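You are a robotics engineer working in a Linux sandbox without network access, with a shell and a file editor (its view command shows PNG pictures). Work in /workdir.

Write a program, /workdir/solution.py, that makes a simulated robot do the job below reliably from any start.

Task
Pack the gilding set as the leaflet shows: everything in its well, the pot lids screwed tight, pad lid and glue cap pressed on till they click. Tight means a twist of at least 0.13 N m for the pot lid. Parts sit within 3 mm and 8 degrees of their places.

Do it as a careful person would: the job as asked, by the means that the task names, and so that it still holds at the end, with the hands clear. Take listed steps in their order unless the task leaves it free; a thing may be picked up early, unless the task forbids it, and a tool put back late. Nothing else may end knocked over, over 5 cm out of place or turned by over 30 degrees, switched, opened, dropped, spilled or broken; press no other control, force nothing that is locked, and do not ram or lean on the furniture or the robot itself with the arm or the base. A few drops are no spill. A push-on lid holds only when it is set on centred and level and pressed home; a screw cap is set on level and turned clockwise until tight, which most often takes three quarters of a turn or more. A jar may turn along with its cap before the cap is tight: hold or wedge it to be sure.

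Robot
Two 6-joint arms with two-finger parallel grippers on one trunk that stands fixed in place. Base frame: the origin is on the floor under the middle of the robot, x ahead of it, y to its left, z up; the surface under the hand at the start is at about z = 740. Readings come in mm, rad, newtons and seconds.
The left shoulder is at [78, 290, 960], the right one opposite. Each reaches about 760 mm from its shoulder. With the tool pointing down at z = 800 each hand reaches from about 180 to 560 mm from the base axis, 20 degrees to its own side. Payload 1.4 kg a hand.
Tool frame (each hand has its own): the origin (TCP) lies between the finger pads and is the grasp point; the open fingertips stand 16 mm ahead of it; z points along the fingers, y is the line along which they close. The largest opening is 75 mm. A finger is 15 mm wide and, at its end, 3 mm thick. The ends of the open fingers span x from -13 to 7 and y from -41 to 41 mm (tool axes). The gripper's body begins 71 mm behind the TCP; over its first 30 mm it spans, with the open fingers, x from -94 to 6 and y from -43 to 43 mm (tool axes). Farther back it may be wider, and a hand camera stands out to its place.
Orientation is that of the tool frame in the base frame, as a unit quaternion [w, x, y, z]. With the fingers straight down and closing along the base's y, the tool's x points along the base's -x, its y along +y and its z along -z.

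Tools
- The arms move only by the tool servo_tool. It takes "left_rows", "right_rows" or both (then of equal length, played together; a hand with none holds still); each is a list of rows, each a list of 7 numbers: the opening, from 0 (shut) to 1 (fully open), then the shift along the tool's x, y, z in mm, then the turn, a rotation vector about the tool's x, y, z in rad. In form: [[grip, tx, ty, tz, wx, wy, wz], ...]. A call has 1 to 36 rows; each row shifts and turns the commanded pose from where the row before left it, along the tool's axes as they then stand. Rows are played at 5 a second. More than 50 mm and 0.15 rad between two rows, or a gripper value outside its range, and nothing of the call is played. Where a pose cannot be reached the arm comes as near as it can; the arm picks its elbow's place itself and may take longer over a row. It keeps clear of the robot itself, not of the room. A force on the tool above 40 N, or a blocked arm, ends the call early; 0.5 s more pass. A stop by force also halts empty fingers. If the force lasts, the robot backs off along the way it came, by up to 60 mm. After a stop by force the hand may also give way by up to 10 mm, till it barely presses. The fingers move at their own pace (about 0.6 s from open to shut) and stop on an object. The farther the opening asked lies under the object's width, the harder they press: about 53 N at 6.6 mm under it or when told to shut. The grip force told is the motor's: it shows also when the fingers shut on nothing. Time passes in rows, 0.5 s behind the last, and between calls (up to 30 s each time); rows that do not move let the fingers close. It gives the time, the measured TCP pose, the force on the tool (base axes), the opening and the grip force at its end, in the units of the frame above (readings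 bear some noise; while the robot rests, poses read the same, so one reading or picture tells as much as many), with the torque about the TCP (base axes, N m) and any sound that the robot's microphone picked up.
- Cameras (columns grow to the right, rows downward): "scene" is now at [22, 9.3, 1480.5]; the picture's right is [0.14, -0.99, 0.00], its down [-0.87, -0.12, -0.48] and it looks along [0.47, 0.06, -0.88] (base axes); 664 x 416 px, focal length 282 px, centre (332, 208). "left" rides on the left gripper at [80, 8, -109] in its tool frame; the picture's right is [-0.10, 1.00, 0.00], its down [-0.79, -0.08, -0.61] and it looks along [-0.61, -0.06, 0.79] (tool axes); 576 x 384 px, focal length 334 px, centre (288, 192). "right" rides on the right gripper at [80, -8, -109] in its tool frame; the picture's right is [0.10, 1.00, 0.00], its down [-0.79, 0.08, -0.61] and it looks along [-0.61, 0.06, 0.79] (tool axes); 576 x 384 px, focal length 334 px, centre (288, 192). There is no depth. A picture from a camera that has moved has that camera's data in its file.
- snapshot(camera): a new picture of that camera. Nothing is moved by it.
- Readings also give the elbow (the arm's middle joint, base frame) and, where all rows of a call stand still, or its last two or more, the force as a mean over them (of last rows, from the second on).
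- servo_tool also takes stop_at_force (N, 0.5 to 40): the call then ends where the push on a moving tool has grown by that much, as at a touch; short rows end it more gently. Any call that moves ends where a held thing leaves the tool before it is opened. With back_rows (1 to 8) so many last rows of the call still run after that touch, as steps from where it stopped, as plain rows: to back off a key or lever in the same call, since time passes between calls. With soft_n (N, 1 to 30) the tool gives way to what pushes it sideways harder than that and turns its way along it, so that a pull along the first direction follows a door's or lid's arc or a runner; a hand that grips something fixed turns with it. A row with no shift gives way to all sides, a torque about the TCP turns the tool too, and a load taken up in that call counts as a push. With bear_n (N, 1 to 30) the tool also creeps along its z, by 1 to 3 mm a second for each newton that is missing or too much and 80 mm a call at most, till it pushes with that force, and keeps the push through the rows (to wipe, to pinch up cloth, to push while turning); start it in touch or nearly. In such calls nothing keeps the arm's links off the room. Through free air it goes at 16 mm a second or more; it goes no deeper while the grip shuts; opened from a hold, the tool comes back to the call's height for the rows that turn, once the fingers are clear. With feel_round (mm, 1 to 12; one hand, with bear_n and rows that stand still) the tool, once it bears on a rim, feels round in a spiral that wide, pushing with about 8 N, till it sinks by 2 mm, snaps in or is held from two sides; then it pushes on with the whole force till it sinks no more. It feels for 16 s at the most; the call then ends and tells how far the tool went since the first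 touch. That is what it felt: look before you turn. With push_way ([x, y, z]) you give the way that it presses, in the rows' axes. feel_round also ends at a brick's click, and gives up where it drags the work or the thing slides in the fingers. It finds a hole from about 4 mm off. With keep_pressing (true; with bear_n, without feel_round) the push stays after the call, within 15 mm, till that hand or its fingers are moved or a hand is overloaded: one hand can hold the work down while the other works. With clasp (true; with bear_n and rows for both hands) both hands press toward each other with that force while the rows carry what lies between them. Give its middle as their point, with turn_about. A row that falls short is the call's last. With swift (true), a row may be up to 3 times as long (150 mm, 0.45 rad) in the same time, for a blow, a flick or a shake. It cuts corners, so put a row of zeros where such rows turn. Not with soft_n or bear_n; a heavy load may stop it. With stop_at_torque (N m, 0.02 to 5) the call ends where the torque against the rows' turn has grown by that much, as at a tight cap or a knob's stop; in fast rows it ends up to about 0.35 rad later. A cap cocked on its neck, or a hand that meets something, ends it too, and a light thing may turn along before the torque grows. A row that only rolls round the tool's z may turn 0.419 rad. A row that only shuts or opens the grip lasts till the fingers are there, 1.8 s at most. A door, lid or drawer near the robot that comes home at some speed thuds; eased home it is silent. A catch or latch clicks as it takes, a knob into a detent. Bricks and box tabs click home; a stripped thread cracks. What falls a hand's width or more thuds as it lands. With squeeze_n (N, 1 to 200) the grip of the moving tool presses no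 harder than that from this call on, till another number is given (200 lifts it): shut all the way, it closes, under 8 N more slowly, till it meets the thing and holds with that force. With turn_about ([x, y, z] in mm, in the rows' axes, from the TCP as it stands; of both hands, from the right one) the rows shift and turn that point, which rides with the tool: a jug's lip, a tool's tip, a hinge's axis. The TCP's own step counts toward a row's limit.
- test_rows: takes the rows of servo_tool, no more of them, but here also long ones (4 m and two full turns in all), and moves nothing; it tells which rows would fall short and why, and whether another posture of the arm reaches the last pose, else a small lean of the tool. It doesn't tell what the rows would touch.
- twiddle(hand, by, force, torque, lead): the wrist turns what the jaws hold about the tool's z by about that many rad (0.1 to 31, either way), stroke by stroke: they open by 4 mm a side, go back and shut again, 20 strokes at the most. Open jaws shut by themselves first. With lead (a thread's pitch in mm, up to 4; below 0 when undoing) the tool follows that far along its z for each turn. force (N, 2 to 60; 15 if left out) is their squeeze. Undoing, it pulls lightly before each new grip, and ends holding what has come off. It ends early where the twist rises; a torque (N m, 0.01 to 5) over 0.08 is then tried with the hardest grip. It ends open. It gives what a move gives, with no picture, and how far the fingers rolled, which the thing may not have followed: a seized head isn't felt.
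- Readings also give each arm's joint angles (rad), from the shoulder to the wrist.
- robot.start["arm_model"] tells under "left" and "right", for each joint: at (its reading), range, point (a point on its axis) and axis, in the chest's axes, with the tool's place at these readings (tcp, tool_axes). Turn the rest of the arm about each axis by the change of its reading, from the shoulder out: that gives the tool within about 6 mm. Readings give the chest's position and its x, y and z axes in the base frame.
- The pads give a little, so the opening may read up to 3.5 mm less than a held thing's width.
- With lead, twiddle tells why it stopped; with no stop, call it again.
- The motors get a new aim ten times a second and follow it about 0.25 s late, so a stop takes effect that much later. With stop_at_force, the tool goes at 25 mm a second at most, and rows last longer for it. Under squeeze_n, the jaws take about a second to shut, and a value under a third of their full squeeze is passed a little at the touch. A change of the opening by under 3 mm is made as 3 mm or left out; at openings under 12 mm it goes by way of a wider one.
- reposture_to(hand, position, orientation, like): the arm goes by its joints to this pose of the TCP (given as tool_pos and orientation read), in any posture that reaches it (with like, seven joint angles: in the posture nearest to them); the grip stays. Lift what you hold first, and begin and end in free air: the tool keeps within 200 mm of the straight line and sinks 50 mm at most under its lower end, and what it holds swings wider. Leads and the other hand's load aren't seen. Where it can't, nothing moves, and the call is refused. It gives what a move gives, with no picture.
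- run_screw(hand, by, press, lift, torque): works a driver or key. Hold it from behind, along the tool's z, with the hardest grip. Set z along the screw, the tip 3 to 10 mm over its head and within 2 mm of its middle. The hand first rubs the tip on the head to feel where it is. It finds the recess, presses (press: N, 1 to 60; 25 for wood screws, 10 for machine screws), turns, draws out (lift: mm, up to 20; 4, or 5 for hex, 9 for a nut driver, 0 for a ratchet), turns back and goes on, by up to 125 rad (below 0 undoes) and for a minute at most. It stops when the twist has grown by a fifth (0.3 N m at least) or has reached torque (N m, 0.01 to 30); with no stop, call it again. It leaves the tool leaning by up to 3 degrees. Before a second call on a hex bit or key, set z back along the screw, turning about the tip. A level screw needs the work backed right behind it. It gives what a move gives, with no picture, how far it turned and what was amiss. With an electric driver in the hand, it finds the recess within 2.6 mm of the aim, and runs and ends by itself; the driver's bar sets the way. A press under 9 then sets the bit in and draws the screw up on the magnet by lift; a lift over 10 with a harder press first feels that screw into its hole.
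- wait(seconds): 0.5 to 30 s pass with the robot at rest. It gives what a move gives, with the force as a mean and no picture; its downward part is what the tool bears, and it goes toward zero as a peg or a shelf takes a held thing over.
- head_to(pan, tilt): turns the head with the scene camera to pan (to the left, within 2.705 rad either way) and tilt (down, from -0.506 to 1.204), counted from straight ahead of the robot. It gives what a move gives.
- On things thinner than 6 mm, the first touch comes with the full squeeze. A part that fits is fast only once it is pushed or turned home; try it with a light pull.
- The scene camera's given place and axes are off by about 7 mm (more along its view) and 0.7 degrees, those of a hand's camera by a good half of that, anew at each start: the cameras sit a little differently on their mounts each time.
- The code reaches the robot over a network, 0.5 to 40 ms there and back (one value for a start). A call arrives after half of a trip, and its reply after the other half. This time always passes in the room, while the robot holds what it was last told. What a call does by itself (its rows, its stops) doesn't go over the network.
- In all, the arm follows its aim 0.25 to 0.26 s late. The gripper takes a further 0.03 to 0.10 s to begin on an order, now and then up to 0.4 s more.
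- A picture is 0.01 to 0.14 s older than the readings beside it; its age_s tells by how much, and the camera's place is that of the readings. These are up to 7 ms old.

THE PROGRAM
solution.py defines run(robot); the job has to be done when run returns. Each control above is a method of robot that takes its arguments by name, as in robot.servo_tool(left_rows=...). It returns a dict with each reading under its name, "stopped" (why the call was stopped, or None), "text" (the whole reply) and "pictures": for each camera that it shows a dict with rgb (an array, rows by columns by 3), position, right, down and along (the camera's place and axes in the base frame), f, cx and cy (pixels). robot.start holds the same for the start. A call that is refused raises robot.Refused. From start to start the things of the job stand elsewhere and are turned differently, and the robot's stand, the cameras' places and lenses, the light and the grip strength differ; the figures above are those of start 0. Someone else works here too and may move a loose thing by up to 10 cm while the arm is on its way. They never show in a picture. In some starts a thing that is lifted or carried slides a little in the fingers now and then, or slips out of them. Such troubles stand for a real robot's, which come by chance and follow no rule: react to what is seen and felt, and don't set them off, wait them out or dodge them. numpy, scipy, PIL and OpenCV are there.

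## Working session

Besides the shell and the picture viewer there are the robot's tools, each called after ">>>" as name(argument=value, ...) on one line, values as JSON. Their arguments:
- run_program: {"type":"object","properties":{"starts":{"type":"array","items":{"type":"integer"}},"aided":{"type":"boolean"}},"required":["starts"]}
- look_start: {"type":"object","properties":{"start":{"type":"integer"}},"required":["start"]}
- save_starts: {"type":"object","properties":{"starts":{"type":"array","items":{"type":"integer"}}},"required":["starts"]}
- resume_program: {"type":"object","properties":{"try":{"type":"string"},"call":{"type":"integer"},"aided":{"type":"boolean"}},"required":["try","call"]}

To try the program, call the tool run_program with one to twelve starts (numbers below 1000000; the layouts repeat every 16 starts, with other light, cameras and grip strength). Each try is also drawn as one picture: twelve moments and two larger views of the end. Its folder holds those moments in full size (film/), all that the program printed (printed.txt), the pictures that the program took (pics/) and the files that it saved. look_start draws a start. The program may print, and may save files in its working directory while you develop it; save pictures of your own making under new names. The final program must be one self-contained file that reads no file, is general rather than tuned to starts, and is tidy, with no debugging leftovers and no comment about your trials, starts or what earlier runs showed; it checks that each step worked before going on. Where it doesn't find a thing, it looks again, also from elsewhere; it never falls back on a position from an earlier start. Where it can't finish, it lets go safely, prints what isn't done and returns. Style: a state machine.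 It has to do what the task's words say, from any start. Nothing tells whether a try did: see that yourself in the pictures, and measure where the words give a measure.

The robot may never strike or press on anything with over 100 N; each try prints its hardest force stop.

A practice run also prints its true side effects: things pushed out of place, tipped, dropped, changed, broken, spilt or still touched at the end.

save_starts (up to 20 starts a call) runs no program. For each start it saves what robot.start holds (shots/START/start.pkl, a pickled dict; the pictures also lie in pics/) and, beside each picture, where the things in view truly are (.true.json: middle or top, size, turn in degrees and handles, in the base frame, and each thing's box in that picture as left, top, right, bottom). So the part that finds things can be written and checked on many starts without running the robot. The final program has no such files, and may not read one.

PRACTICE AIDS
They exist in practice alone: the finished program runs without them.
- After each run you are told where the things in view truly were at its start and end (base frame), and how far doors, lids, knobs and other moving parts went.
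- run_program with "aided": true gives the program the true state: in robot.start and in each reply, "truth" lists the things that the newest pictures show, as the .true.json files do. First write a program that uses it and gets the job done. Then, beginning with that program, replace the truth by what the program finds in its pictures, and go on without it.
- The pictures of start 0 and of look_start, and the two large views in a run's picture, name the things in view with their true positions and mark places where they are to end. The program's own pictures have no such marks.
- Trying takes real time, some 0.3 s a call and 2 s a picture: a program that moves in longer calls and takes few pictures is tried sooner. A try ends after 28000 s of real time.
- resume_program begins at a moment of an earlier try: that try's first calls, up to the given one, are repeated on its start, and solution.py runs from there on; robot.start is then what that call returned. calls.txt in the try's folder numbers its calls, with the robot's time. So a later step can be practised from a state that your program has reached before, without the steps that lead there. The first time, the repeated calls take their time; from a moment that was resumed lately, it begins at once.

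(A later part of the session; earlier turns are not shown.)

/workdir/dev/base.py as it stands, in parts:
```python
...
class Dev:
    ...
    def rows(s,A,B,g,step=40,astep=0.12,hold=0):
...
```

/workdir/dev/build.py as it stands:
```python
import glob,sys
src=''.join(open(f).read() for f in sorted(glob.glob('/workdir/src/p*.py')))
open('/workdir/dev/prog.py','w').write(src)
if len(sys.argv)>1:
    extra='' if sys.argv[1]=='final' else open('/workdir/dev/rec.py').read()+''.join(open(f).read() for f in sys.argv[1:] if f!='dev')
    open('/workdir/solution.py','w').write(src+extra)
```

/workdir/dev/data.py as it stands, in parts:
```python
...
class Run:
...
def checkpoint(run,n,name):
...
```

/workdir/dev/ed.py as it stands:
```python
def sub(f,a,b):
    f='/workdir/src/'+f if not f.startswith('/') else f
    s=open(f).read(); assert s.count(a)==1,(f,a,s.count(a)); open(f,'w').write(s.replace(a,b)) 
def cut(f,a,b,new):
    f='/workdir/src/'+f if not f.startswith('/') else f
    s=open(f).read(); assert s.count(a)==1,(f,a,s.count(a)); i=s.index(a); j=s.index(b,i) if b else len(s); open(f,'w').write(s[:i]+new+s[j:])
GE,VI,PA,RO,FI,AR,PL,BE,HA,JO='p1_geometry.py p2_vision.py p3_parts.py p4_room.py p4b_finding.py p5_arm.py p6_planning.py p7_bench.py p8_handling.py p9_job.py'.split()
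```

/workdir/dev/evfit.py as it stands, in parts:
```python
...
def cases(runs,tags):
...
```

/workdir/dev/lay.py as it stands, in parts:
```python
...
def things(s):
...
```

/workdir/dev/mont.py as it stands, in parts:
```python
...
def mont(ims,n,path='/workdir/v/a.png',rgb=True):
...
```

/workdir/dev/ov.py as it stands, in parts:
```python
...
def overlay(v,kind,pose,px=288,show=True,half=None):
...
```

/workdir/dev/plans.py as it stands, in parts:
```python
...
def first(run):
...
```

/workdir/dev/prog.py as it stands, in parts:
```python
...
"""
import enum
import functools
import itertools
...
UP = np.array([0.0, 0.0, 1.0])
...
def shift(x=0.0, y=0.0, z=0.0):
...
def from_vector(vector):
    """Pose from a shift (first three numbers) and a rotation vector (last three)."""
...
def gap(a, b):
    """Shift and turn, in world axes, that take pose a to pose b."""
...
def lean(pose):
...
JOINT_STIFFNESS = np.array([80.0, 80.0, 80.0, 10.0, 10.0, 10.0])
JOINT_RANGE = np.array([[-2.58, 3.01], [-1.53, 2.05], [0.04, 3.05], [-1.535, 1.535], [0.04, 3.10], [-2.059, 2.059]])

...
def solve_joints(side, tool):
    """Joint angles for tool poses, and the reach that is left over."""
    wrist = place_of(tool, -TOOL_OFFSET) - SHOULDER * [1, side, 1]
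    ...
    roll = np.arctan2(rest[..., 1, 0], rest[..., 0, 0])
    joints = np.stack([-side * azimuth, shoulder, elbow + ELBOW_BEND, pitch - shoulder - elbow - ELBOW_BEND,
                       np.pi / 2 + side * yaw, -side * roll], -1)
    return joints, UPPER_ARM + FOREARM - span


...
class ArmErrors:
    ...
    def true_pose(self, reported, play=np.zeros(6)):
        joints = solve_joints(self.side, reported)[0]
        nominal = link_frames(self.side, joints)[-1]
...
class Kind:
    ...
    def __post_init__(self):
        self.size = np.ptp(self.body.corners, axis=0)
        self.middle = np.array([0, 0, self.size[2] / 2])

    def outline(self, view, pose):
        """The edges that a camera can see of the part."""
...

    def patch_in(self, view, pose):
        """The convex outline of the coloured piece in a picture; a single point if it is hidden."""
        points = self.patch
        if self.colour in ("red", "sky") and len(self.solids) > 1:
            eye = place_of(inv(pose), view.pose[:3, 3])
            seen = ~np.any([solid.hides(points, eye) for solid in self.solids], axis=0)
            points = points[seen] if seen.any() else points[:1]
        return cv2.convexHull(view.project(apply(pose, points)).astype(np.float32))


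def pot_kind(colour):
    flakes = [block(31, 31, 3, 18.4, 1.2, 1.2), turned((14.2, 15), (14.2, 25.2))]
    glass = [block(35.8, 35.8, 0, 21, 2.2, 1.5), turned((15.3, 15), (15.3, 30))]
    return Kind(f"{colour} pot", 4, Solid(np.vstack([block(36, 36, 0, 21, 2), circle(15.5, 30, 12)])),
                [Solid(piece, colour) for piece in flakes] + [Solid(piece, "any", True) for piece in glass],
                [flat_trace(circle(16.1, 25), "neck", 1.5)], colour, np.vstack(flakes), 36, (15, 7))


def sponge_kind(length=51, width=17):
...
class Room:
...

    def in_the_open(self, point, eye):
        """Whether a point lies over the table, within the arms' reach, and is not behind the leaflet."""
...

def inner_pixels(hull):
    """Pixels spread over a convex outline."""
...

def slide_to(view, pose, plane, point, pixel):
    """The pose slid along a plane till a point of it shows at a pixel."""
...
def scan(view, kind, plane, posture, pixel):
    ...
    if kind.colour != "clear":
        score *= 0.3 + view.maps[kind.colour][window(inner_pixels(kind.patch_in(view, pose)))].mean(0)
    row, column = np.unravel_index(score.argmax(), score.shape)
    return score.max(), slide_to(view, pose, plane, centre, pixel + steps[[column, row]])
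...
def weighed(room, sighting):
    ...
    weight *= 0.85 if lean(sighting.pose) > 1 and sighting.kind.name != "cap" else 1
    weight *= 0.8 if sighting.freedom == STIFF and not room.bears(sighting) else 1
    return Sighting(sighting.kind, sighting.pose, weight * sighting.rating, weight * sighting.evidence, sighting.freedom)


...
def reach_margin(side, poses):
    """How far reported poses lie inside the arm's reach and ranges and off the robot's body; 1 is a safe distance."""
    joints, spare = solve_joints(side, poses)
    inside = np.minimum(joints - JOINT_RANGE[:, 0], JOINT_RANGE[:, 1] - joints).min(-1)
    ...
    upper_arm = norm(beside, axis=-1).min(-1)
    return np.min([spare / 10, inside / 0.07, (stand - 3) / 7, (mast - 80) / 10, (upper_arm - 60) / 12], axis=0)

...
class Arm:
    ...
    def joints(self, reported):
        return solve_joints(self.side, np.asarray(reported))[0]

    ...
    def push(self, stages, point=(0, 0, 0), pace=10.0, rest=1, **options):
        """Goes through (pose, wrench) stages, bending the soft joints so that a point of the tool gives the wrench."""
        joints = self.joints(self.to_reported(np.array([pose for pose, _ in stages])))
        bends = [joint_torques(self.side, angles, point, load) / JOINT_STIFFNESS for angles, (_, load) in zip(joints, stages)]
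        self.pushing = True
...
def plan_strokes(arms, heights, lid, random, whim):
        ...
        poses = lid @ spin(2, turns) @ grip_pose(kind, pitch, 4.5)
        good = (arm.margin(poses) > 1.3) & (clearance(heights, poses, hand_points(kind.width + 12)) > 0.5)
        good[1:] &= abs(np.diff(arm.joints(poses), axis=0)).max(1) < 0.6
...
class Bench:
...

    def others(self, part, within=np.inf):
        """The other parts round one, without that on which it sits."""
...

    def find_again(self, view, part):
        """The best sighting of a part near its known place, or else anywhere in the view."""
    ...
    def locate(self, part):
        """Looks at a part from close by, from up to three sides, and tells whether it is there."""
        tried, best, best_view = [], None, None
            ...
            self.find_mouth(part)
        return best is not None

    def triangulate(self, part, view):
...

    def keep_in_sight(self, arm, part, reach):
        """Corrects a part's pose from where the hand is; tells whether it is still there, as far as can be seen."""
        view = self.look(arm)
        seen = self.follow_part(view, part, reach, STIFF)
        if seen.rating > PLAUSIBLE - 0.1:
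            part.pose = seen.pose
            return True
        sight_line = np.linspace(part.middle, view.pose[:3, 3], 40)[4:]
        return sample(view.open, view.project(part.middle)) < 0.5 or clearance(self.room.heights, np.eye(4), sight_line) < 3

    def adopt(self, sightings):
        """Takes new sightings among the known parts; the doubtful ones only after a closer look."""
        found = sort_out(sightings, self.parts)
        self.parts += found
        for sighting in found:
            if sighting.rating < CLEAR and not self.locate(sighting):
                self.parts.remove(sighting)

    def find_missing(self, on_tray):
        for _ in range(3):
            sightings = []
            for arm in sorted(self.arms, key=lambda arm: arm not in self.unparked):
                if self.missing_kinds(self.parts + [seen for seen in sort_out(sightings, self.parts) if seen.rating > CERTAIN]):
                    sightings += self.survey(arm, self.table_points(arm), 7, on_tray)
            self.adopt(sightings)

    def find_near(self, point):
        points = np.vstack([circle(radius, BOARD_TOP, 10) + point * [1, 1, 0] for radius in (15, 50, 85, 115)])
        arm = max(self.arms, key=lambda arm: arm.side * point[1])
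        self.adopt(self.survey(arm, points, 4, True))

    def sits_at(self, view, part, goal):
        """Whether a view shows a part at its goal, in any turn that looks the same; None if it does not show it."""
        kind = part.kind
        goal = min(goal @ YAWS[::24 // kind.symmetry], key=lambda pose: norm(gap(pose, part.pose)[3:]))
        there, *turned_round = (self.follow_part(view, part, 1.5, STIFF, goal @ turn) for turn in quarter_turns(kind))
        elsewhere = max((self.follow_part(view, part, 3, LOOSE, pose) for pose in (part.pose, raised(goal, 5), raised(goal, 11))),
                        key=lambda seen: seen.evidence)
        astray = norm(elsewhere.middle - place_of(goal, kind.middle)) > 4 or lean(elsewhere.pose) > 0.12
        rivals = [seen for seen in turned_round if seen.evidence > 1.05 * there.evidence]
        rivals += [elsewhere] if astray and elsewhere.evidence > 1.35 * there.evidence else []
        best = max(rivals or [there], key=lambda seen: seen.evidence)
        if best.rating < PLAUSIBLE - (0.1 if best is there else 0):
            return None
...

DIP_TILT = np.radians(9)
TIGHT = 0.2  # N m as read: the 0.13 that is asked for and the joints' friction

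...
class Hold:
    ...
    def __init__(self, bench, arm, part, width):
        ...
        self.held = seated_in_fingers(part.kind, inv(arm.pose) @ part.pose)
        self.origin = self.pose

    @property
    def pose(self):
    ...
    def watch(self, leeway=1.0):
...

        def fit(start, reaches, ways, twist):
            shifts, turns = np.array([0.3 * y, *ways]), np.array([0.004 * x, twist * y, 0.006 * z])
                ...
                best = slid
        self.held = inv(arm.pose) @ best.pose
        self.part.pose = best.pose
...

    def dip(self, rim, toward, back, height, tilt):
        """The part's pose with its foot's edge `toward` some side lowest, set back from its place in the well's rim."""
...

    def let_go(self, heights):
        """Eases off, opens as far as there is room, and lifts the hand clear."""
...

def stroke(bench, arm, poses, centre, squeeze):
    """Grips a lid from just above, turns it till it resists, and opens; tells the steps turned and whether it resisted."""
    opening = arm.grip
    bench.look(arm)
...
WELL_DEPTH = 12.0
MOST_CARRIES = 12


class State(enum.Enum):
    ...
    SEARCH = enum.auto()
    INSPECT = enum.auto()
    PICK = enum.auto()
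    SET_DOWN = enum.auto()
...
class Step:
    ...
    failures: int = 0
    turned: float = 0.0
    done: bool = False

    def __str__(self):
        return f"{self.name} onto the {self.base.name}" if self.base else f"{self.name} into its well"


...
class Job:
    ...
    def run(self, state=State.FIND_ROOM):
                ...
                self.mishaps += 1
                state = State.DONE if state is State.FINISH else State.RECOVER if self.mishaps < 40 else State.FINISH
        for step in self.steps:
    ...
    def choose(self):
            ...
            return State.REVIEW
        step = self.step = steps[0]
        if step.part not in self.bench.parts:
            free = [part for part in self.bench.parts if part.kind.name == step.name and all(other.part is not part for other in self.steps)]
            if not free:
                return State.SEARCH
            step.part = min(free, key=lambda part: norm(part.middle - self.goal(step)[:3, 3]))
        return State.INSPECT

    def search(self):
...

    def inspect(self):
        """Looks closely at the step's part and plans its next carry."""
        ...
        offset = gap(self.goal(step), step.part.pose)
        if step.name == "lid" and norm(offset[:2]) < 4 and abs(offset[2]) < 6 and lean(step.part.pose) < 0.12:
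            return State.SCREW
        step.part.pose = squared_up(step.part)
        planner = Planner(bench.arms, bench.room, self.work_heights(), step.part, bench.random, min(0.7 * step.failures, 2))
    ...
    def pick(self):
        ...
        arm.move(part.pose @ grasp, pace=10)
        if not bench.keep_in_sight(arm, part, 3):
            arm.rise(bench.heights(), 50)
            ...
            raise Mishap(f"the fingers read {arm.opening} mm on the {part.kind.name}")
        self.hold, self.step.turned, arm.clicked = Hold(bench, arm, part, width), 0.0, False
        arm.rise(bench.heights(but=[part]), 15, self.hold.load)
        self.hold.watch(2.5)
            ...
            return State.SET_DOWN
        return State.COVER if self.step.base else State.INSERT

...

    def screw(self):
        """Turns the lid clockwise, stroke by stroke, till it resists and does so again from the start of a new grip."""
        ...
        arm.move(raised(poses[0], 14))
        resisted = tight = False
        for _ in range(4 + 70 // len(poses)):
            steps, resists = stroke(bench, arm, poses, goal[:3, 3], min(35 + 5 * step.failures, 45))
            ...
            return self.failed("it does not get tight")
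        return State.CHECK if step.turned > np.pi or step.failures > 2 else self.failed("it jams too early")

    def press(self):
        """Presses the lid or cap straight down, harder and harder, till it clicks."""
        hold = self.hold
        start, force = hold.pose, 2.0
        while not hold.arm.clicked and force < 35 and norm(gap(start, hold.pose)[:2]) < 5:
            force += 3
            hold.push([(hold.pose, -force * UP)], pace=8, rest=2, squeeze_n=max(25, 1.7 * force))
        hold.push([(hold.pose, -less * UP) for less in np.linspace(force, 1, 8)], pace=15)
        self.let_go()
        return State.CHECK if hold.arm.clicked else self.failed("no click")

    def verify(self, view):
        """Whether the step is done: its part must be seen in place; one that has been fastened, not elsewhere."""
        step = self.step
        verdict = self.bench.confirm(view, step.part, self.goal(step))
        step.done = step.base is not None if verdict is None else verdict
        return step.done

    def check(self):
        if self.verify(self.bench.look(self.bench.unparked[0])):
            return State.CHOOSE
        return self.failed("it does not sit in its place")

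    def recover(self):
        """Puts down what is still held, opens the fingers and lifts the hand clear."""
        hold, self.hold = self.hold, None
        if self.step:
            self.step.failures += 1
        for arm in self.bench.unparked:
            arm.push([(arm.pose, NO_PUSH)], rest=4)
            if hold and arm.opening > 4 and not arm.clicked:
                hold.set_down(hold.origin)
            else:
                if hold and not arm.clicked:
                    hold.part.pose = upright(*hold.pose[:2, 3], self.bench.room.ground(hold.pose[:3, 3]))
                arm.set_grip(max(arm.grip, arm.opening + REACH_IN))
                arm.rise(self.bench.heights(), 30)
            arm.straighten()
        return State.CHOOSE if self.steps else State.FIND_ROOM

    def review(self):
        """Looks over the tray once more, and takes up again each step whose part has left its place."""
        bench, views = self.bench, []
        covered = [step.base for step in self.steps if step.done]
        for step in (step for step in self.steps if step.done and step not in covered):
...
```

View /workdir/v/a.png

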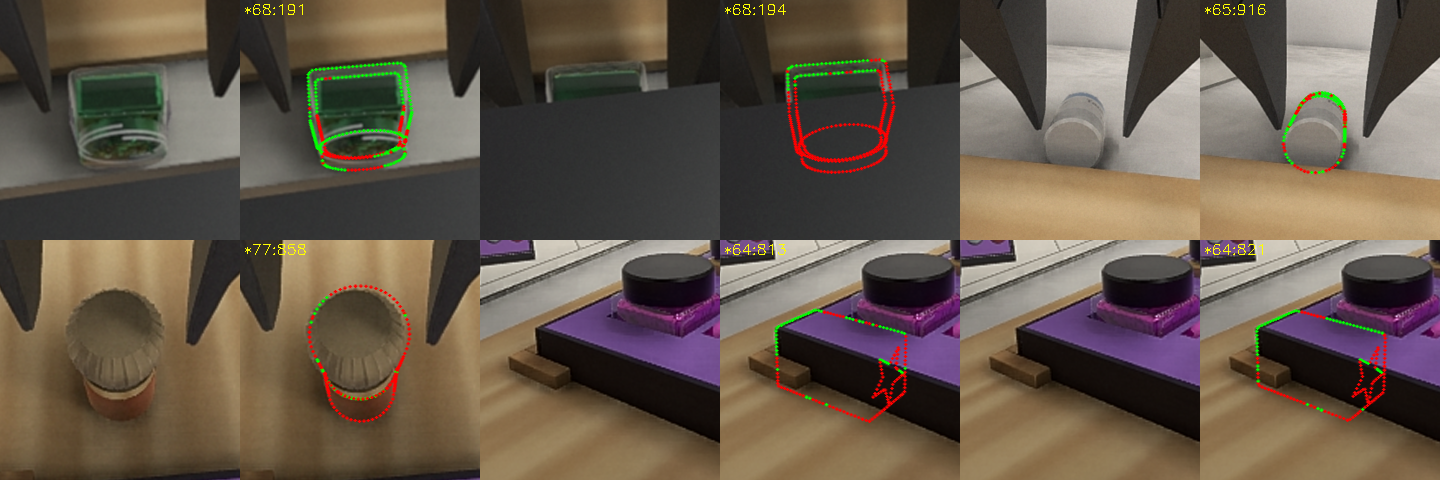

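```bash
cd /workdir/dev; cp -r ../src /tmp/src_029; cp prog.py /tmp/prog_old.py; cat > c30.py <<'E'
from ed import *
# --- stretched arm
sub(GE,"[0.04, 3.05]","[0.73, 3.05]")
sub(GE,'"""Joint angles for tool poses, and the reach that is left over."""','"""Joint angles for tool poses; beyond its reach the arm is stretched."""')
sub(GE,"""    joints = np.stack([-side * azimuth, shoulder, elbow + ELBOW_BEND, pitch - shoulder - elbow - ELBOW_BEND,
                       np.pi / 2 + side * yaw, -side * roll], -1)
    return joints, UPPER_ARM + FOREARM - span
""","""    return np.stack([-side * azimuth, shoulder, elbow + ELBOW_BEND, pitch - shoulder - elbow - ELBOW_BEND,
                     np.pi / 2 + side * yaw, -side * roll], -1)
""")
s=open('/workdir/src/'+GE).read().replace("solve_joints(self.side, reported)[0]","solve_joints(self.side, reported)"); open('/workdir/src/'+GE,'w').write(s)
sub(AR,"joints, spare = solve_joints(side, poses)","joints = solve_joints(side, poses)")
sub(AR,"[spare / 10, inside / 0.07,","[inside / 0.07,")
sub(AR,"np.asarray(reported))[0]","np.asarray(reported))")
sub(AR,"""        joints = self.joints(self.to_reported(np.array([pose for pose, _ in stages])))
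""","""        joints = np.clip(self.joints(self.to_reported(np.array([pose for pose, _ in stages]))), *JOINT_RANGE.T)
""")
sub(PL,"good = (arm.margin(poses) > 1.3) & (clearance(heights, poses, hand_points(kind.width + 12)) > 0.5)",
"good = (arm.margin(poses) > 1.3) & (arm.margin(raised(poses, 45)) > 0.7)\n        good &= clearance(heights, poses, hand_points(kind.width + 12)) > 0.5")
# --- colour of banded parts
cut(PA,"    def patch_in(self, view, pose):","\n\ndef pot_kind",'''    def patch_in(self, view, pose):
        """The convex outline of the coloured piece in a picture; a single point if it is hidden."""
        points = self.unhidden(self.patch, view, pose) if self.banded else self.patch
        return cv2.convexHull(view.project(apply(pose, points if len(points) else self.patch[:1])).astype(np.float32))

    def colour_pixels(self, view, pose):
        """Pixels at which the part's colour should show."""
        if self.banded:
            band = self.patch * [1, 1, 0.5] + 0.5 * self.patch[:, 2].mean() * UP
            return view.project(apply(pose, self.unhidden(band, view, pose)))
        hull = self.patch_in(view, pose)
        corners, middle = hull[np.linspace(0, len(hull) - 1, 10).astype(int), 0], centroid(hull)
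        return np.vstack([middle + (corners - middle) * share for share in (0.45, 0.8)])

    def unhidden(self, points, view, pose):
        eye = place_of(inv(pose), view.pose[:3, 3])
        return points[~np.any([solid.hides(points, eye) for solid in self.solids], axis=0)]
''')
sub(PA,"""        self.middle = np.array([0, 0, self.size[2] / 2])
""","""        self.middle = np.array([0, 0, self.size[2] / 2])
        self.banded = self.name in ("brush", "dropper")
""")
cut(FI,"def inner_pixels(hull):","def slide_to(",'''def sight(view, kind, pose, freedom=STIFF, reach=3.0, unhidden=lambda outline, pose: outline):
    """Fits a part to a picture, from a guess that may be off by `reach` mm."""
    pixels = np.clip(reach * view.focal / norm(pose[:3, 3] - view.pose[:3, 3]), 2.5, 16)
    fit = fit_pose([view], pose, lambda view, pose: unhidden(kind.outline(view, pose), pose), (pixels, max(pixels / 2, 2), 1.7, 1.5),
                   [reach, reach, *freedom, freedom[1], 0.2], pivot=kind.middle)
    colour = 1.0
    if kind.colour != "clear":
        shown = sample(view.maps[kind.colour], kind.colour_pixels(view, fit.pose))
        colour = 0.55 + 0.45 * min((shown.sum() + 0.2) / (len(shown) + 1) / 0.3, 1)
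    rating = colour * fit.count / (fit.count / max(fit.share, 0.01) + 8) / USUAL_SHARE.get(kind.name, 0.85)
    return Sighting(kind, fit.pose, rating, rating * fit.count ** 0.5, freedom)


''')
sub(FI,"""        score *= 0.3 + view.maps[kind.colour][window(inner_pixels(kind.patch_in(view, pose)))].mean(0)
""","""        spots = kind.colour_pixels(view, pose)
        score *= 0.3 + view.maps[kind.colour][window(spots)].sum(0) / max(len(spots), 1)
""")
sub(FI,"""    weight *= 0.8 if sighting.freedom == STIFF and not room.bears(sighting) else 1
""","""    weight *= 0.8 if sighting.freedom == STIFF and not room.bears(sighting) else 1
    weight *= 0.4 if room.cuts_tray(sighting) else 1
""")
sub(RO,"    def in_the_open(self, point, eye):",'''    def cuts_tray(self, part):
        """Whether a part would reach into the tray elsewhere than at a well."""
        core = apply(inv(self.tray), 0.75 * part.corners + 0.25 * part.middle)
        inside = (abs(core[:, :2]) < np.array(TRAY_SIZE) / 2).all(1) & (core[:, 2] < -2)
        return inside.any() and min(norm(core.mean(0)[:2] - centre) for centre, _ in WELLS.values()) > 12

    def hides(self, points, eye, floor):
        """Which points lie below a floor or behind the fixed things."""
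        rays = points[:, None] + unit(eye - points)[:, None] * np.array([6, 12, 24, 40, 60, 80])[:, None]
        return (points[:, 2] < floor) | (clearance(self.heights, np.eye(4), rays) < -1)

    def in_the_open(self, point, eye):''')
# --- bench
cut(BE,"    def others(self, part, within=np.inf):","    def find_again(",'''    def others(self, part):
        """The other parts, without that on which one sits or that sits on it."""
        return [other for other in self.parts if norm((other.middle - part.middle)[:2]) > 12]

    def follow_part(self, view, part, reach, freedom, pose=None):
        """Fits a known part to a new view, starting from its own pose or a given one."""
        part = part if pose is None else Part(part.kind, pose)
        floor = TRAY_TOP if self.room.ground(part.middle) == TRAY_TOP else 0
        near = [other for other in self.others(part) if norm(other.middle - part.middle) < 160]

        def unhidden(outline, pose):
            outline = in_sight(outline, pose, view, near)
            return outline.where(~self.room.hides(apply(pose, outline.points), view.pose[:3, 3], floor))

        starts = [part.pose] + [shift(*offset) @ part.pose for offset in circle(0.6 * reach, corners=4 if reach > 3 else 0)]
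        return max((sight(view, part.kind, pose, freedom, min(reach, 4), unhidden) for pose in starts),
                   key=lambda sighting: sighting.evidence)

''')
sub(BE,'''from up to three sides, and tells whether it is there."""''','''from up to three sides; gives its best rating, or 0 if it is not there."""''')
sub(BE,"        return best is not None\n","        return best.rating if best else 0.0\n")
cut(BE,"    def keep_in_sight(","    def sits_at(",'''    def keep_in_sight(self, arm, part, reach):
        """Corrects a part's pose across the hand's line of sight; tells whether it is still there, as far as can be seen."""
        view = self.look(arm)
        seen = self.follow_part(view, part, reach, STIFF)
        if seen.rating > PLAUSIBLE - 0.1:
            ray = view.way_from(seen.middle)
            part.pose = shift(*ray * (ray @ (part.middle - seen.middle))) @ seen.pose
            return True
        sight_line = np.linspace(part.middle, view.pose[:3, 3], 40)[4:]
        return sample(view.open, view.project(part.middle)) < 0.5 or clearance(widened(self.room.heights, 10), np.eye(4), sight_line) < 3

    def adopt(self, sightings):
        """Takes new sightings among the known parts; gives back those that a closer look leaves in doubt."""
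        found = sort_out(sightings, self.parts)
        self.parts += found
        for sighting in found:
            if sighting.rating < CLEAR:
                sighting.rating = self.locate(sighting)
            if sighting.rating < CLEAR:
                self.parts.remove(sighting)
        return [sighting for sighting in found if sighting not in self.parts]

    def find_missing(self, on_tray):
        doubtful = []
        for _ in range(3):
            sightings = []
            for arm in sorted(self.arms, key=lambda arm: arm not in self.unparked):
                if self.missing_kinds(self.parts + [seen for seen in sort_out(sightings, self.parts) if seen.rating > CERTAIN]):
                    sightings += self.survey(arm, self.table_points(arm), 7, on_tray)
            doubtful += self.adopt(sightings)
        self.parts += sort_out(doubtful, self.parts)

    def find_near(self, point):
        points = np.vstack([circle(radius, BOARD_TOP, 10) + point * [1, 1, 0] for radius in (15, 50, 85, 115)])
        doubtful = self.adopt(self.survey(max(self.arms, key=lambda arm: arm.side * point[1]), points, 4, True))
        self.parts += sort_out(doubtful, self.parts)

''')
sub(BE,"rivals += [elsewhere] if astray and elsewhere.evidence > 1.35 * there.evidence else []","rivals += [elsewhere] if astray and elsewhere.rating > there.rating + 0.2 else []")
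sub(BE,"if best.rating < PLAUSIBLE - (0.1 if best is there else 0):","if best.rating < PLAUSIBLE + (0.07 if best is there else 0):")
# --- handling
cut(HA,"        def fit(start, reaches, ways, twist):","        self.held = inv(arm.pose) @ best.pose",'''        def fit(start, reaches, ways):
            shifts, turns = np.array([0.3 * y, *ways]), np.array([0.004 * x, 0.004 * leeway * y, 0.006 * z])
            return fit_pose([view], start, kind.outline, reaches, block_diag(shifts.T @ shifts, turns.T @ turns), guess, kind.middle)

        best = fit(guess, (3 * leeway, 2, 1.5), [0.6 * leeway * np.cross(y, ray), 0.07 * leeway * ray])
        usual = USUAL_SHARE.get(kind.name, 0.85)
        moved = norm(place_of(best.pose, kind.middle) - self.part.middle) > 0.9 * leeway
        if moved or best.share < 0.9 * usual:
            down = y * y[2] - UP
            slid = max((fit(shift(*way) @ guess, (8, 4, 2, 1.5), [4 * down, x, z])
                        for way in (0 * x, 4 * down, 8 * down, -4 * down, 4 * x, -4 * x)), key=lambda fit: fit.count)
            if slid.count > (1 if moved else 1.4) * best.count and slid.share > 0.85 * usual:
                best = slid
''')
sub(HA,"""        self.origin = self.pose
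""","""        self.origin = self.pose
        self.mishaps = 0
""")
sub(HA,"DIP_TILT = np.radians(9)\n","DIP_TILT = np.radians(8.5)\n")
cut(HA,"    def dip(self, rim, toward, back, height, tilt):","    def let_go(",'''    def dip(self, rim, toward, back, height):
        """The part's pose with its foot's edge `toward` some side lowest, set back from its place at a rim."""
        edge = self.edge(toward)
        return rim @ shift(*edge - back * toward + height * UP) @ from_vector([0, 0, 0, *DIP_TILT * np.cross(UP, toward)]) @ shift(*-edge)

    def edge(self, toward):
        return toward * self.kind.width / 2 if self.kind.symmetry == ROUND else np.sign(toward) * self.kind.size / 2

    def best_corner(self, rim, back, heights, whim):
        """The side toward which the part and the hand have the most room to lean."""
        points = np.vstack([hand_points(self.arm.opening), apply(self.held, self.kind.body.corners[self.kind.body.corners[:, 2] > 20])])

        def rating(toward):
            poses = self.tool_for(np.array([self.dip(rim, toward, *place) for place in ((back, 30), (back, -4), (0, -4))]))
            room = sum(min(clearance(widened(heights, margin), poses, points).min(), 2) for margin in (0, 4))
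            return room + 4 * min(self.arm.margin(poses).min(), 2) - poses[1, 2, 2] + whim * self.bench.random.random()

        sides = circle(1, corners=8)
        return max(sides if self.kind.symmetry == ROUND else sides[1::2], key=rating)

    def slide_home(self, goal, depth, back, heights, whim):
        """Dips a corner of the part below a rim, slides it to the wall, rights the part and lowers it by `depth`.

        The corner starts `back` inside a well, or, if that is negative, outside a neck.  Gives the height that is left.
        """
        rim = raised(goal, depth)
        toward = self.best_corner(rim, back, heights, whim)
        edge, along = self.edge(toward), np.sign(back) * rim[:3, :3] @ toward
        self.line_up(self.dip(rim, toward, back, 0), (10, 2.5) if back > 0 else (12, 4))
        for sink in (4, 6.5, 9):
            self.push([(self.dip(rim, toward, back, -sink), -0.7 * UP)], edge)
            if place_of(self.pose, edge)[2] < rim[2, 3] - 1.8:
                break
        self.push([(self.dip(rim, toward, 0, -4), 1.2 * along + aside * np.cross(UP, along) - 0.7 * UP)
                   for aside in (0, 0.6, -0.6, 0)], edge)
        self.push([(goal, 0.8 * along - UP)], edge, pace=3)
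        self.push([(goal, -3 * UP)])
        for sideways in (1.2, 2.2):
            if self.height_over(goal) > 1.5:
                self.wiggle(goal, 2.0, sideways)
        return self.height_over(goal)

    def set_on(self, goal, rim, sideways):
        """Sets a round lid level on a neck that stands `rim` higher than its goal.  Gives the height that is left."""
        self.line_up(goal, (rim + 9, rim + 2.5))
        self.push([(raised(goal, rim - 3), -0.3 * UP)])
        for force in sideways:
            self.wiggle(raised(goal, SET_ON), 0.7, force)
            if self.height_over(goal) < SET_ON:
                break
        self.push([(raised(goal, SET_ON / 2), -2.5 * UP)])
        return self.height_over(goal)

    def press(self):
        """Presses the part straight down, harder and harder, till it clicks."""
        start, force = self.pose, 2.0
        while not self.arm.clicked and force < 35 and norm(gap(start, self.pose)[:2]) < 5 + 0.2 * force:
            force += 3
            self.push([(self.pose, -force * UP)], pace=8, rest=2, squeeze_n=max(25, 1.7 * force))
        self.push([(self.pose, -less * UP) for less in np.linspace(force, 1, 8)], pace=15)

    def withdraw(self, goal, height):
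        self.push([(raised(goal, height), np.zeros(3))], pace=8)
        self.watch(2.5)

''')
sub(HA,"TIGHT = 0.2","SET_ON = 5.5  # a round lid that is no higher over its place has found its neck\nTIGHT = 0.2")
# --- job
sub(JO,"MOST_CARRIES = 12\n","PAD_NECK = 4.4\nMOST_CARRIES = 12\n")
sub(JO,"    INSPECT = enum.auto()\n","    CHECK_BASE = enum.auto()\n    INSPECT = enum.auto()\n")
sub(JO,"""    turned: float = 0.0
    done: bool = False
""","""    turned: float = 0.0
    touched_base: bool = False
    fastened: bool = False
    riding: bool = False
    done: bool = False
""")
sub(JO,"""        step = self.step = steps[0]
        if step.part not in""","""        step = self.step = steps[0]
        if step.touched_base:
            return State.CHECK_BASE
        if step.riding:
            step.riding, step.part.pose = False, self.goal(step)
            self.bench.parts.append(step.part)
            return State.CHECK if step.fastened else State.INSPECT
        if step.part not in""")
sub(JO,"    def inspect(self):",'''    def check_base(self):
        """After a failure with a lid or cap: if the part under it has left its well, that is put back first."""
        step, base, bench = self.step, self.step.base, self.bench
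        step.touched_base = False
        on_it = step.part in bench.parts and norm(gap(self.goal(step), step.part.pose)[:3]) < 25
        if step.fastened:
            base.part.pose = step.part.pose @ inv(self.goal(step)) @ self.goal(base)
        verdict = bench.confirm(bench.go_and_see(base.part, 0.8), base.part, self.goal(base))
        base.done = verdict or (verdict is None and on_it and step.name == "lid")
        if base.done:
            base.part.pose = self.goal(base)
        elif on_it:
            step.riding = True
            bench.parts.remove(step.part)
        return State.CHOOSE

    def inspect(self):''')
sub(JO,"""        if not bench.keep_in_sight(arm, part, 3):""","""        if not bench.keep_in_sight(arm, part, 3) and not self.step.failures:""")
sub(JO,"""        self.hold, self.step.turned, arm.clicked = Hold(bench, arm, part, width), 0.0, False
""","""        self.hold, arm.clicked = Hold(bench, arm, part, width), False
        self.step.turned, self.step.fastened = 0.0, False
""")
cut(JO,"        return State.COVER if self.step.base else State.INSERT","    def screw(self):",'''        return {"lid": State.COVER, "pad lid": State.PRESS, "cap": State.PRESS}.get(self.step.name, State.INSERT)

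    def let_go(self):
        self.hold.let_go(self.work_heights())
        self.hold = None

    def set_down(self):
        self.hold.set_down(self.transfer.target)
        self.hold = None
        return State.CHOOSE

    def insert(self):
        hold, goal, heights = self.hold, self.transfer.target, self.work_heights()
        depth = TRAY_TOP - goal[2, 3]
        hold.carry(goal, heights, 36)
        for attempt in range(3):
            if hold.slide_home(goal, depth, 3, heights, 3 * (attempt + self.step.failures)) < depth / 2 + 0.7 * attempt:
                self.let_go()
                return State.CHECK
            hold.withdraw(goal, 22)
        raise Mishap(f"the {self.step.name} does not go in")

    def bring_over_base(self):
        """Carries a lid or cap over its base, and tells how much higher than its goal that stands."""
        rim = self.step.base.part.corners[:, 2].max() - self.transfer.target[2, 3]
        self.hold.carry(self.transfer.target, self.bench.heights(but=[self.hold.part]), rim + 18)
        self.step.touched_base = True
        return rim

    def cover(self):
        """Sets a pot's lid on, ready to be turned."""
        hold, goal, rim = self.hold, self.transfer.target, self.bring_over_base()
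        for attempt in range(3):
            if hold.set_on(goal, rim, (0.5, 1.0, 1.5, 2.2)) < SET_ON + attempt:
                self.let_go()
                return State.SCREW
            hold.withdraw(goal, rim + 10)
        raise Mishap("the lid does not go on")

''')
cut(JO,"    def press(self):","    def verify(",'''    def press(self):
        """Sets the pad's lid or the cap on, and presses it till it clicks."""
        hold, step, goal, rim = self.hold, self.step, self.transfer.target, self.bring_over_base()
        for attempt in range(3):
            if step.name == "cap":
                left = hold.set_on(goal, rim, (0.5, 0.8))
            else:
                left = hold.slide_home(goal, PAD_NECK, -3.2, self.work_heights(), 3 * (attempt + step.failures))
            if left < rim / 2 + 2:
                hold.press()
            if hold.arm.clicked:
                step.fastened = True
                self.let_go()
                return State.CHECK
            hold.withdraw(goal, rim + 10)
        raise Mishap(f"the {step.name} does not click")

''')
sub(JO,"""        return State.CHECK if step.turned > np.pi or step.failures > 2 else self.failed("it jams too early")""",
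"""        step.fastened = step.turned > np.pi or step.failures > 2
        return State.CHECK if step.fastened else self.failed("it jams too early")""")
sub(JO,"""        resisted = tight = False
""","""        resisted, tight, step.touched_base = False, False, True
""")
sub(JO,"step.done = step.base is not None if verdict is None else verdict","step.done = step.fastened if verdict is None else verdict")
sub(JO,"""        if self.verify(self.bench.look(self.bench.unparked[0])):
""","""        bench = self.bench
        if self.verify(bench.look(bench.unparked[0])):
""")
cut(JO,"    def recover(self):","    def review(",'''    def recover(self):
        """Puts down what is still held, opens the fingers and lifts the hand clear."""
        hold, step = self.hold, self.step
        if step:
            step.failures += 1
        for arm in self.bench.unparked:
            arm.push([(arm.pose, NO_PUSH)], rest=4)
            if hold and arm.clicked:
                step.fastened, hold.part.pose = True, hold.pose
            elif hold and arm.opening > 4 and arm.grip == 0:
                hold.put_back()
            elif hold and arm.grip == 0:
                hold.part.pose = upright(*hold.pose[:2, 3], self.bench.room.ground(hold.pose[:3, 3]))
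            self.hold = None
            arm.set_grip(max(arm.grip, arm.opening + REACH_IN))
            with contextlib.suppress(Mishap):
                arm.rise(self.bench.heights(), 30)
            arm.straighten()
        return State.CHOOSE if self.steps else State.FIND_ROOM

''')
sub(HA,"""

def stroke(bench,""",'''
    def put_back(self):
        """After a mishap: sets the part down where it was taken or, if that has failed, right under the hand."""
        self.mishaps += 1
        heights = self.bench.heights(but=[self.part])
        drop = clearance(heights, self.arm.pose, self.arm.outer_points(self.load))
        if self.mishaps < 3 and (drop > 5 or self.bench.room.ground(self.pose[:3, 3]) == TRAY_TOP):
            if self.mishaps > 1:
                self.arm.straighten()
            return self.set_down(self.origin)
        with contextlib.suppress(Mishap):
            self.arm.move(raised(self.arm.pose, -max(drop, 0)), pace=8)
        self.let_go(heights)


def stroke(bench,''')
sub(GE,"import enum\n","import contextlib\nimport enum\n")
E
python c30.py && python build.py && grep -n "inner_pixels\|centroid" prog.py | head -20; ./py -c "import prog"; grep -n "def centroid" prog.py
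```

```text
715:        corners, middle = hull[np.linspace(0, len(hull) - 1, 10).astype(int), 0], centroid(hull)
853:def centroid(hull):
860:    spots = np.array([centroid(hull) for hull in patches(view, "purple")[1:4]])
1068:            seeds = [(centroid(patch), patch) for patch in patches(view, colour)[:40]]
853:def centroid(hull):
```

```bash
cd /workdir/dev; python build.py && ./py -c "import prog; print('ok')"; sed -n '/    def recover/,/    def review/p' ../src/p9_job.py; sed -n '/    def let_go/,/^def stroke/p' ../src/p8_handling.py
```

```text
ok
    def recover(self):
        """Puts down what is still held, opens the fingers and lifts the hand clear."""
        hold, step = self.hold, self.step
        if step:
            step.failures += 1
        for arm in self.bench.unparked:
            arm.push([(arm.pose, NO_PUSH)], rest=4)
            if hold and arm.clicked:
                step.fastened, hold.part.pose = True, hold.pose
            elif hold and arm.opening > 4 and arm.grip == 0:
                hold.put_back()
            elif hold and arm.grip == 0:
                hold.part.pose = upright(*hold.pose[:2, 3], self.bench.room.ground(hold.pose[:3, 3]))
            self.hold = None
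            arm.set_grip(max(arm.grip, arm.opening + REACH_IN))
            with contextlib.suppress(Mishap):
                arm.rise(self.bench.heights(), 30)
            arm.straighten()
        return State.CHOOSE if self.steps else State.FIND_ROOM

    def review(self):
    def let_go(self, heights):
        """Eases off, opens as far as there is room, and lifts the hand clear."""
        arm = self.arm
        self.push([(self.pose, -0.4 * UP)], self.kind.middle, pace=8)
        self.part.pose = self.pose
        openings = self.width + np.arange(REACH_IN, LET_GO - 1, -2)
        room = [min(clearance(widened(heights, 2), arm.pose, hand_points(opening)), 0) for opening in openings]
        arm.set_grip(openings[np.argmax(room)])
        arm.rise(self.bench.heights(), 50)

    def set_down(self, target):
        heights = self.bench.heights(but=[self.part])
        self.arm.rise(heights, 5, self.load)
        self.carry(target, heights, 20)
        self.line_up(target, (4,))
        self.push([(target, -1.5 * UP)], self.kind.middle)
        self.let_go(heights)

    def put_back(self):
        """After a mishap: sets the part down where it was taken or, if that has failed, right under the hand."""
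        self.mishaps += 1
        heights = self.bench.heights(but=[self.part])
        drop = clearance(heights, self.arm.pose, self.arm.outer_points(self.load))
        if self.mishaps < 3 and (drop > 5 or self.bench.room.ground(self.pose[:3, 3]) == TRAY_TOP):
            if self.mishaps > 1:
                self.arm.straighten()
            return self.set_down(self.origin)
        with contextlib.suppress(Mishap):
            self.arm.move(raised(self.arm.pose, -max(drop, 0)), pace=8)
        self.let_go(heights)


def stroke(bench, arm, poses, centre, squeeze):
```

```bash
cd /workdir/dev; cat > c31.py <<'E'
from ed import *
sub(JO,"            if hold and arm.clicked:","            if hold and step.base and arm.clicked:")
sub(JO,"""            self.bench.parts.append(step.part)
            return State.CHECK if step.fastened else State.INSPECT
""","""            self.bench.parts.append(step.part)
""")
sub(JO,"""        if step.name == "lid" and norm(offset[:2]) < 4 and abs(offset[2]) < 6 and lean(step.part.pose) < 0.12:
            return State.SCREW
""","""        if (step.fastened or step.name == "lid") and norm(offset[:2]) < 4 and abs(offset[2]) < 6 and lean(step.part.pose) < 0.12:
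            return State.CHECK if step.fastened else State.SCREW
""")
sub(JO,"state = State.DONE if state is State.FINISH else State.RECOVER if self.mishaps < 40 else State.FINISH","state = State.DONE if state is State.FINISH or self.mishaps > MOST_MISHAPS + 5 else State.RECOVER")
sub(JO,"        return State.CHOOSE if self.steps else State.FIND_ROOM","        return State.FINISH if self.mishaps >= MOST_MISHAPS else State.CHOOSE if self.steps else State.FIND_ROOM")
sub(JO,"MOST_CARRIES = 12\n","MOST_CARRIES, MOST_MISHAPS = 12, 40\n")
sub(JO,"""        bench = self.bench
        if self.verify(bench.look(bench.unparked[0])):
""","""        if self.verify(self.bench.look(self.bench.unparked[0])):
""")
E
python c31.py; python build.py; cat > sitsev.py <<'E'
from data import *
import collections,os,sys
D=collections.defaultdict(list)
for r in sorted(glob.glob('/workdir/runs/029*'))[int(sys.argv[1])::2]:
    run=os.path.basename(r); R=Run(run); cks=sorted((int(f.split('_')[0]),f[:-4].split('_',1)[1]) for f in os.listdir(r+'/ck'))
    for f in R.fits:
        if f['tag']!='sits' and not (f['tag'] in('keep','again') and f['name'] in('brush','dropper')): continue
        n,name=[c for c in cks if c[0]<f['n']][-1]; job=checkpoint(run,n,name); b=job.bench; b.room=R.room; view=R.view(f['n']); k=KINDS[f['name']]
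        if f['tag']!='sits':
            b.parts=[p for p in b.parts if p.kind is not k]
            D[f['tag'],k.name].append(b.follow_part(view,Part(k,f['pose']),5,STIFF).rating); continue
        step=min((s for s in job.steps if s.name==k.name),key=lambda s:norm(job.goal(s)[:3,3]-f['pose'][:3,3]))
        part=Part(k,step.part.pose); v=b.sits_at(view,part,job.goal(step)); rt=b.follow_part(view,part,1.5,STIFF).rating
        if v: D['sits',k.name].append(rt)
        else: print(run[-2:],f['n'],k.name,v,round(rt,2))
        if step.base and v:
            bp=Part(step.base.part.kind,job.goal(step.base)); v=b.sits_at(view,bp,job.goal(step.base)); D['base',bp.kind.name].append(b.follow_part(view,bp,1.5,STIFF).rating*(-1 if v is False else 1))
for k,v in sorted(D.items()): print(k,len(v),np.percentile(v,[0,10,50,100]))
E
./py sitsev.py 0 > /tmp/h1.txt 2>&1 & ./py sitsev.py 1 > /tmp/h2.txt 2>&1; wait; cat /tmp/h1.txt /tmp/h2.txt
```

```text
64 1056 brush None 0.12
64 1156 sponge None 0.0
64 1156 sponge None 0.0
64 1156 pad lid None 0.0
64 1156 star None 0.0
64 1156 heart None 0.0
64 1156 brush None 0.06
64 1158 brush None 0.47
66 1107 brush None 0.25
68 945 brush None 0.47
68 1034 lid None 0.12
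68 1040 sponge None 0.0
68 1040 sponge None 0.0
68 1040 pad lid None 0.0
68 1040 star None 0.0
68 1042 brush None 0.39
68 1042 brush None 0.39
68 1042 brush None 0.39
68 1044 brush None 0.48
70 821 brush None 0.45
70 888 cap False 1.0
70 890 cap False 1.04
72 795 brush None 0.47
72 797 brush None 0.5
72 892 lid None 0.54
72 900 brush None 0.45
72 903 brush None 0.47
75 894 brush None 0.49
75 1136 sponge None 0.0
75 1136 sponge None 0.0
75 1136 pad lid None 0.0
75 1136 star None 0.0
75 1136 heart None 0.0
75 1136 brush None 0.42
75 1136 brush None 0.42
75 1138 brush None 0.49
('again', 'brush') 6 [1.03 1.07 1.12 1.17]
('again', 'dropper') 7 [1.14 1.16 1.26 1.31]
('base', 'blue pot') 10 [0.13 0.15 0.18 0.27]
('base', 'dropper') 8 [0.6  0.67 0.82 1.12]
('base', 'gold pot') 10 [0.08 0.09 0.13 0.18]
('base', 'green pot') 10 [0.12 0.13 0.18 0.25]
('base', 'magenta pot') 9 [0.11 0.14 0.16 0.26]
('base', 'pad') 7 [0.27 0.28 0.36 0.5 ]
('keep', 'brush') 12 [0.86 0.94 1.08 1.14]
('keep', 'dropper') 14 [0.77 0.86 1.16 1.31]
('sits', 'blue pot') 6 [0.97 1.   1.05 1.23]
('sits', 'cap') 8 [0.89 0.96 1.   1.04]
('sits', 'dropper') 6 [0.7  0.8  1.25 1.28]
('sits', 'gold pot') 6 [1.03 1.1  1.24 1.26]
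('sits', 'green pot') 6 [0.97 1.   1.07 1.27]
('sits', 'heart') 8 [0.64 0.67 0.82 1.08]
('sits', 'lid') 39 [0.63 0.76 0.87 0.95]
('sits', 'magenta pot') 6 [0.87 0.93 1.02 1.19]
('sits', 'pad') 6 [0.78 0.83 0.96 1.02]
('sits', 'pad lid') 7 [0.97 0.97 0.98 1.07]
('sits', 'sponge') 17 [0.91 0.93 1.01 1.04]
('sits', 'star') 7 [1.09 1.12 1.17 1.23]
65 441 lid None 0.17
65 853 heart False 0.88
65 1046 lid None 0.8
65 1048 lid None 0.44
65 1052 lid None 0.5
65 1055 lid False 0.83
65 1055 sponge None 0.0
65 1055 sponge None 0.0
65 1055 pad lid None 0.0
65 1055 star None 0.0
65 1055 heart None 0.0
65 1055 brush None 0.13
65 1057 brush None 0.5
67 851 brush None 0.46
67 951 brush None 0.41
67 953 brush None 0.44
67 956 brush None 0.4
67 959 brush None 0.41
67 961 brush None 0.46
69 630 pad None 0.57
77 153 gold pot False 1.09
77 893 brush None 0.52
77 962 lid None 0.18
77 970 sponge None 0.0
77 973 star False 0.73
77 976 brush None 0.37
77 976 brush None 0.37
('again', 'brush') 8 [0.92 0.92 0.99 1.15]
('again', 'dropper') 6 [1.21 1.23 1.27 1.3 ]
('base', 'blue pot') 7 [0.15 0.16 0.2  0.25]
('base', 'dropper') 6 [0.54 0.61 0.84 1.08]
('base', 'gold pot') 7 [0.06 0.1  0.13 0.22]
('base', 'green pot') 6 [0.09 0.11 0.15 0.16]
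('base', 'magenta pot') 8 [0.11 0.12 0.2  0.31]
('base', 'pad') 5 [0.27 0.29 0.34 0.62]
('keep', 'brush') 11 [0.28 0.32 1.04 1.26]
('keep', 'dropper') 12 [0.48 0.62 1.19 1.28]
('sits', 'blue pot') 6 [0.97 0.99 1.09 1.23]
('sits', 'brush') 1 [1.07 1.07 1.07 1.07]
('sits', 'cap') 6 [0.86 0.86 0.97 1.02]
('sits', 'dropper') 3 [1.17 1.18 1.22 1.26]
('sits', 'gold pot') 6 [0.72 0.85 1.15 1.19]
('sits', 'green pot') 6 [0.81 0.88 1.07 1.14]
('sits', 'heart') 4 [0.74 0.79 0.95 1.02]
('sits', 'lid') 28 [0.62 0.73 0.85 0.92]
('sits', 'magenta pot') 6 [0.74 0.88 1.08 1.2 ]
('sits', 'pad') 3 [0.83 0.87 1.03 1.03]
('sits', 'pad lid') 5 [0.99 0.99 1.   1.11]
('sits', 'sponge') 14 [0.84 0.94 1.02 1.04]
('sits', 'star') 4 [0.99 1.04 1.19 1.22]
```

```bash
cd /workdir/dev; python - <<'E'
from ed import *
sub(JO,'(verdict is None and on_it and step.name == "lid")','(verdict is None and on_it)')
E
python build.py; cat > t2.py <<'E'
from ov import *
ims=[]
for run,n in (('029_start68',1044),('029_start77',893),('029_start67',956),('029_start77',858),('029_start64',1056),('029_start66',1107)):
    R=Run(run); v=R.view(n); f=[f for f in R.fits if f['n']==n][-1]; k=KINDS['brush']
    s=sight(v,k,f['pose'],STIFF,3,lambda o,p:o.where(apply(p,o.points)[:,2]>(768 if f['tag']=='sits' else 0)))
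    px=k.colour_pixels(v,s.pose); c=sample(v.rgb,px); print(n,round(s.rating,2),len(px),sample(v.maps['red'],px).mean() if len(px) else None,np.median(c,0))
    ims+=[overlay(v,k,s.pose,240,False,half=45),overlay(v,k,s.pose,240,half=45)]
mont(ims,6)
E
./py t2.py
```

```text
1044 0.15 42 0.1295976 [ 67.16  72.53 124.06]
893 0.53 45 0.041750234 [95.55 43.3  77.54]
956 0.41 42 0.002622914 [87.27 36.19 65.28]
858 0.32 42 0.0 [81.27 52.8  33.99]
1056 0.46 42 0.0 [78.8  41.19 74.  ]
1107 0.49 42 0.0 [78.78 38.65 73.33]
```

View /workdir/v/a.png

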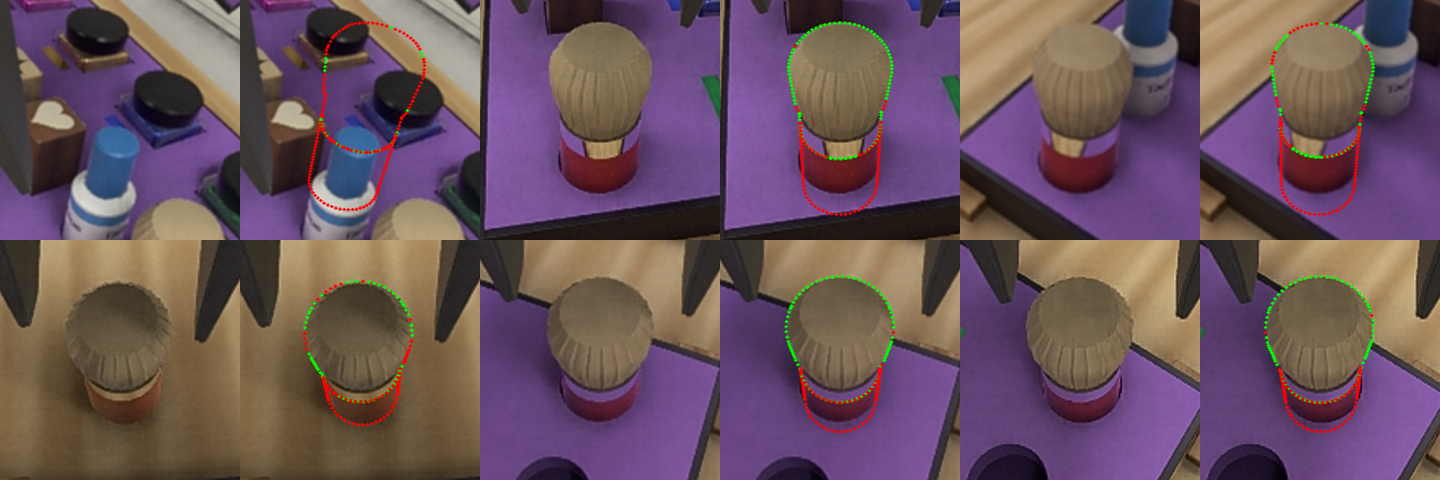

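```bash
cd /workdir/dev; cat > c32.py <<'E'
from ed import *
cut(PA,"    def patch_in(self, view, pose):","\n\ndef pot_kind",'''    def patch_in(self, view, pose):
        """The convex outline of the coloured piece in a picture; a single point if it is hidden."""
        points = self.patch
        if self.banded:
            eye = place_of(inv(pose), view.pose[:3, 3])
            seen = ~np.any([solid.hides(points, eye) for solid in self.solids], axis=0)
            points = points[seen] if seen.any() else points[:1]
        return cv2.convexHull(view.project(apply(pose, points)).astype(np.float32))
''')
sub(PA,'self.banded = self.name in ("brush", "dropper")','self.banded = self.name in ("brush", "dropper")  # their colour is a band that may not show')
sub(FI,"def sight(view,",'''def inner_pixels(hull):
    """Pixels spread over a convex outline."""
    corners = hull[np.linspace(0, len(hull) - 1, 10).astype(int), 0]
    middle = centroid(hull)
    return np.vstack([middle + (corners - middle) * share for share in (0.45, 0.8)])


def sight(view,''')
cut(FI,"    colour = 1.0\n","    rating = colour",'''    colour = 1.0
    if kind.colour != "clear" and not kind.banded:
        colour = 0.55 + 0.45 * min(sample(view.maps[kind.colour], inner_pixels(kind.patch_in(view, fit.pose))).mean() / 0.3, 1)
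''')
sub(FI,"""        spots = kind.colour_pixels(view, pose)
        score *= 0.3 + view.maps[kind.colour][window(spots)].sum(0) / max(len(spots), 1)
""","""        score *= 0.3 + view.maps[kind.colour][window(inner_pixels(kind.patch_in(view, pose)))].mean(0)
""")
E
python c32.py; python build.py; cat > t3.py <<'E'
from evfit import *
k=KINDS['brush']; rows=[]
for R,f,true,t in cases([os.path.basename(r) for r in sorted(glob.glob('/workdir/runs/029*'))],('again','keep','sits')):
    if f['name']!='brush': continue
    v=R.view(f['n']); 
    if not v.shows(true,300) and f['tag']=='sits': continue
    row=[]
    for rule in('red','any'):
        k.solids[0].colour=rule
        un=lambda o,p:o.where(apply(p,o.points)[:,2]>(768 if f['tag']=='sits' else 0))
        s=sight(v,k,shift(*true-place_of(f['pose'],k.middle))@f['pose'],STIFF,3,un); w=sight(v,k,shift(9,9,0)@f['pose'],STIFF,1.5,un)
        row+=[s.rating,norm(s.middle-true),w.rating]
    rows.append((f['tag'],row))
for tag in('again','keep','sits'):
    a=np.array([r for t,r in rows if t==tag]); print(tag,len(a),np.percentile(a,[0,50,100],axis=0))
E
./py t3.py
```

```text
again 14 [[0.61 0.17 0.03 0.46 0.23 0.07]
 [1.04 1.26 0.12 1.15 1.27 0.22]
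 [1.17 3.01 0.28 1.22 2.8  0.34]]
keep 23 [[0.21 0.4  0.05 0.21 0.48 0.07]
 [1.06 1.38 0.1  1.07 1.43 0.19]
 [1.2  5.3  0.33 1.19 3.62 0.4 ]]
sits 25 [[0.51 0.51 0.07 0.52 0.36 0.11]
 [0.81 1.2  0.16 0.89 1.25 0.22]
 [1.26 3.   0.27 1.26 2.89 0.34]]
```

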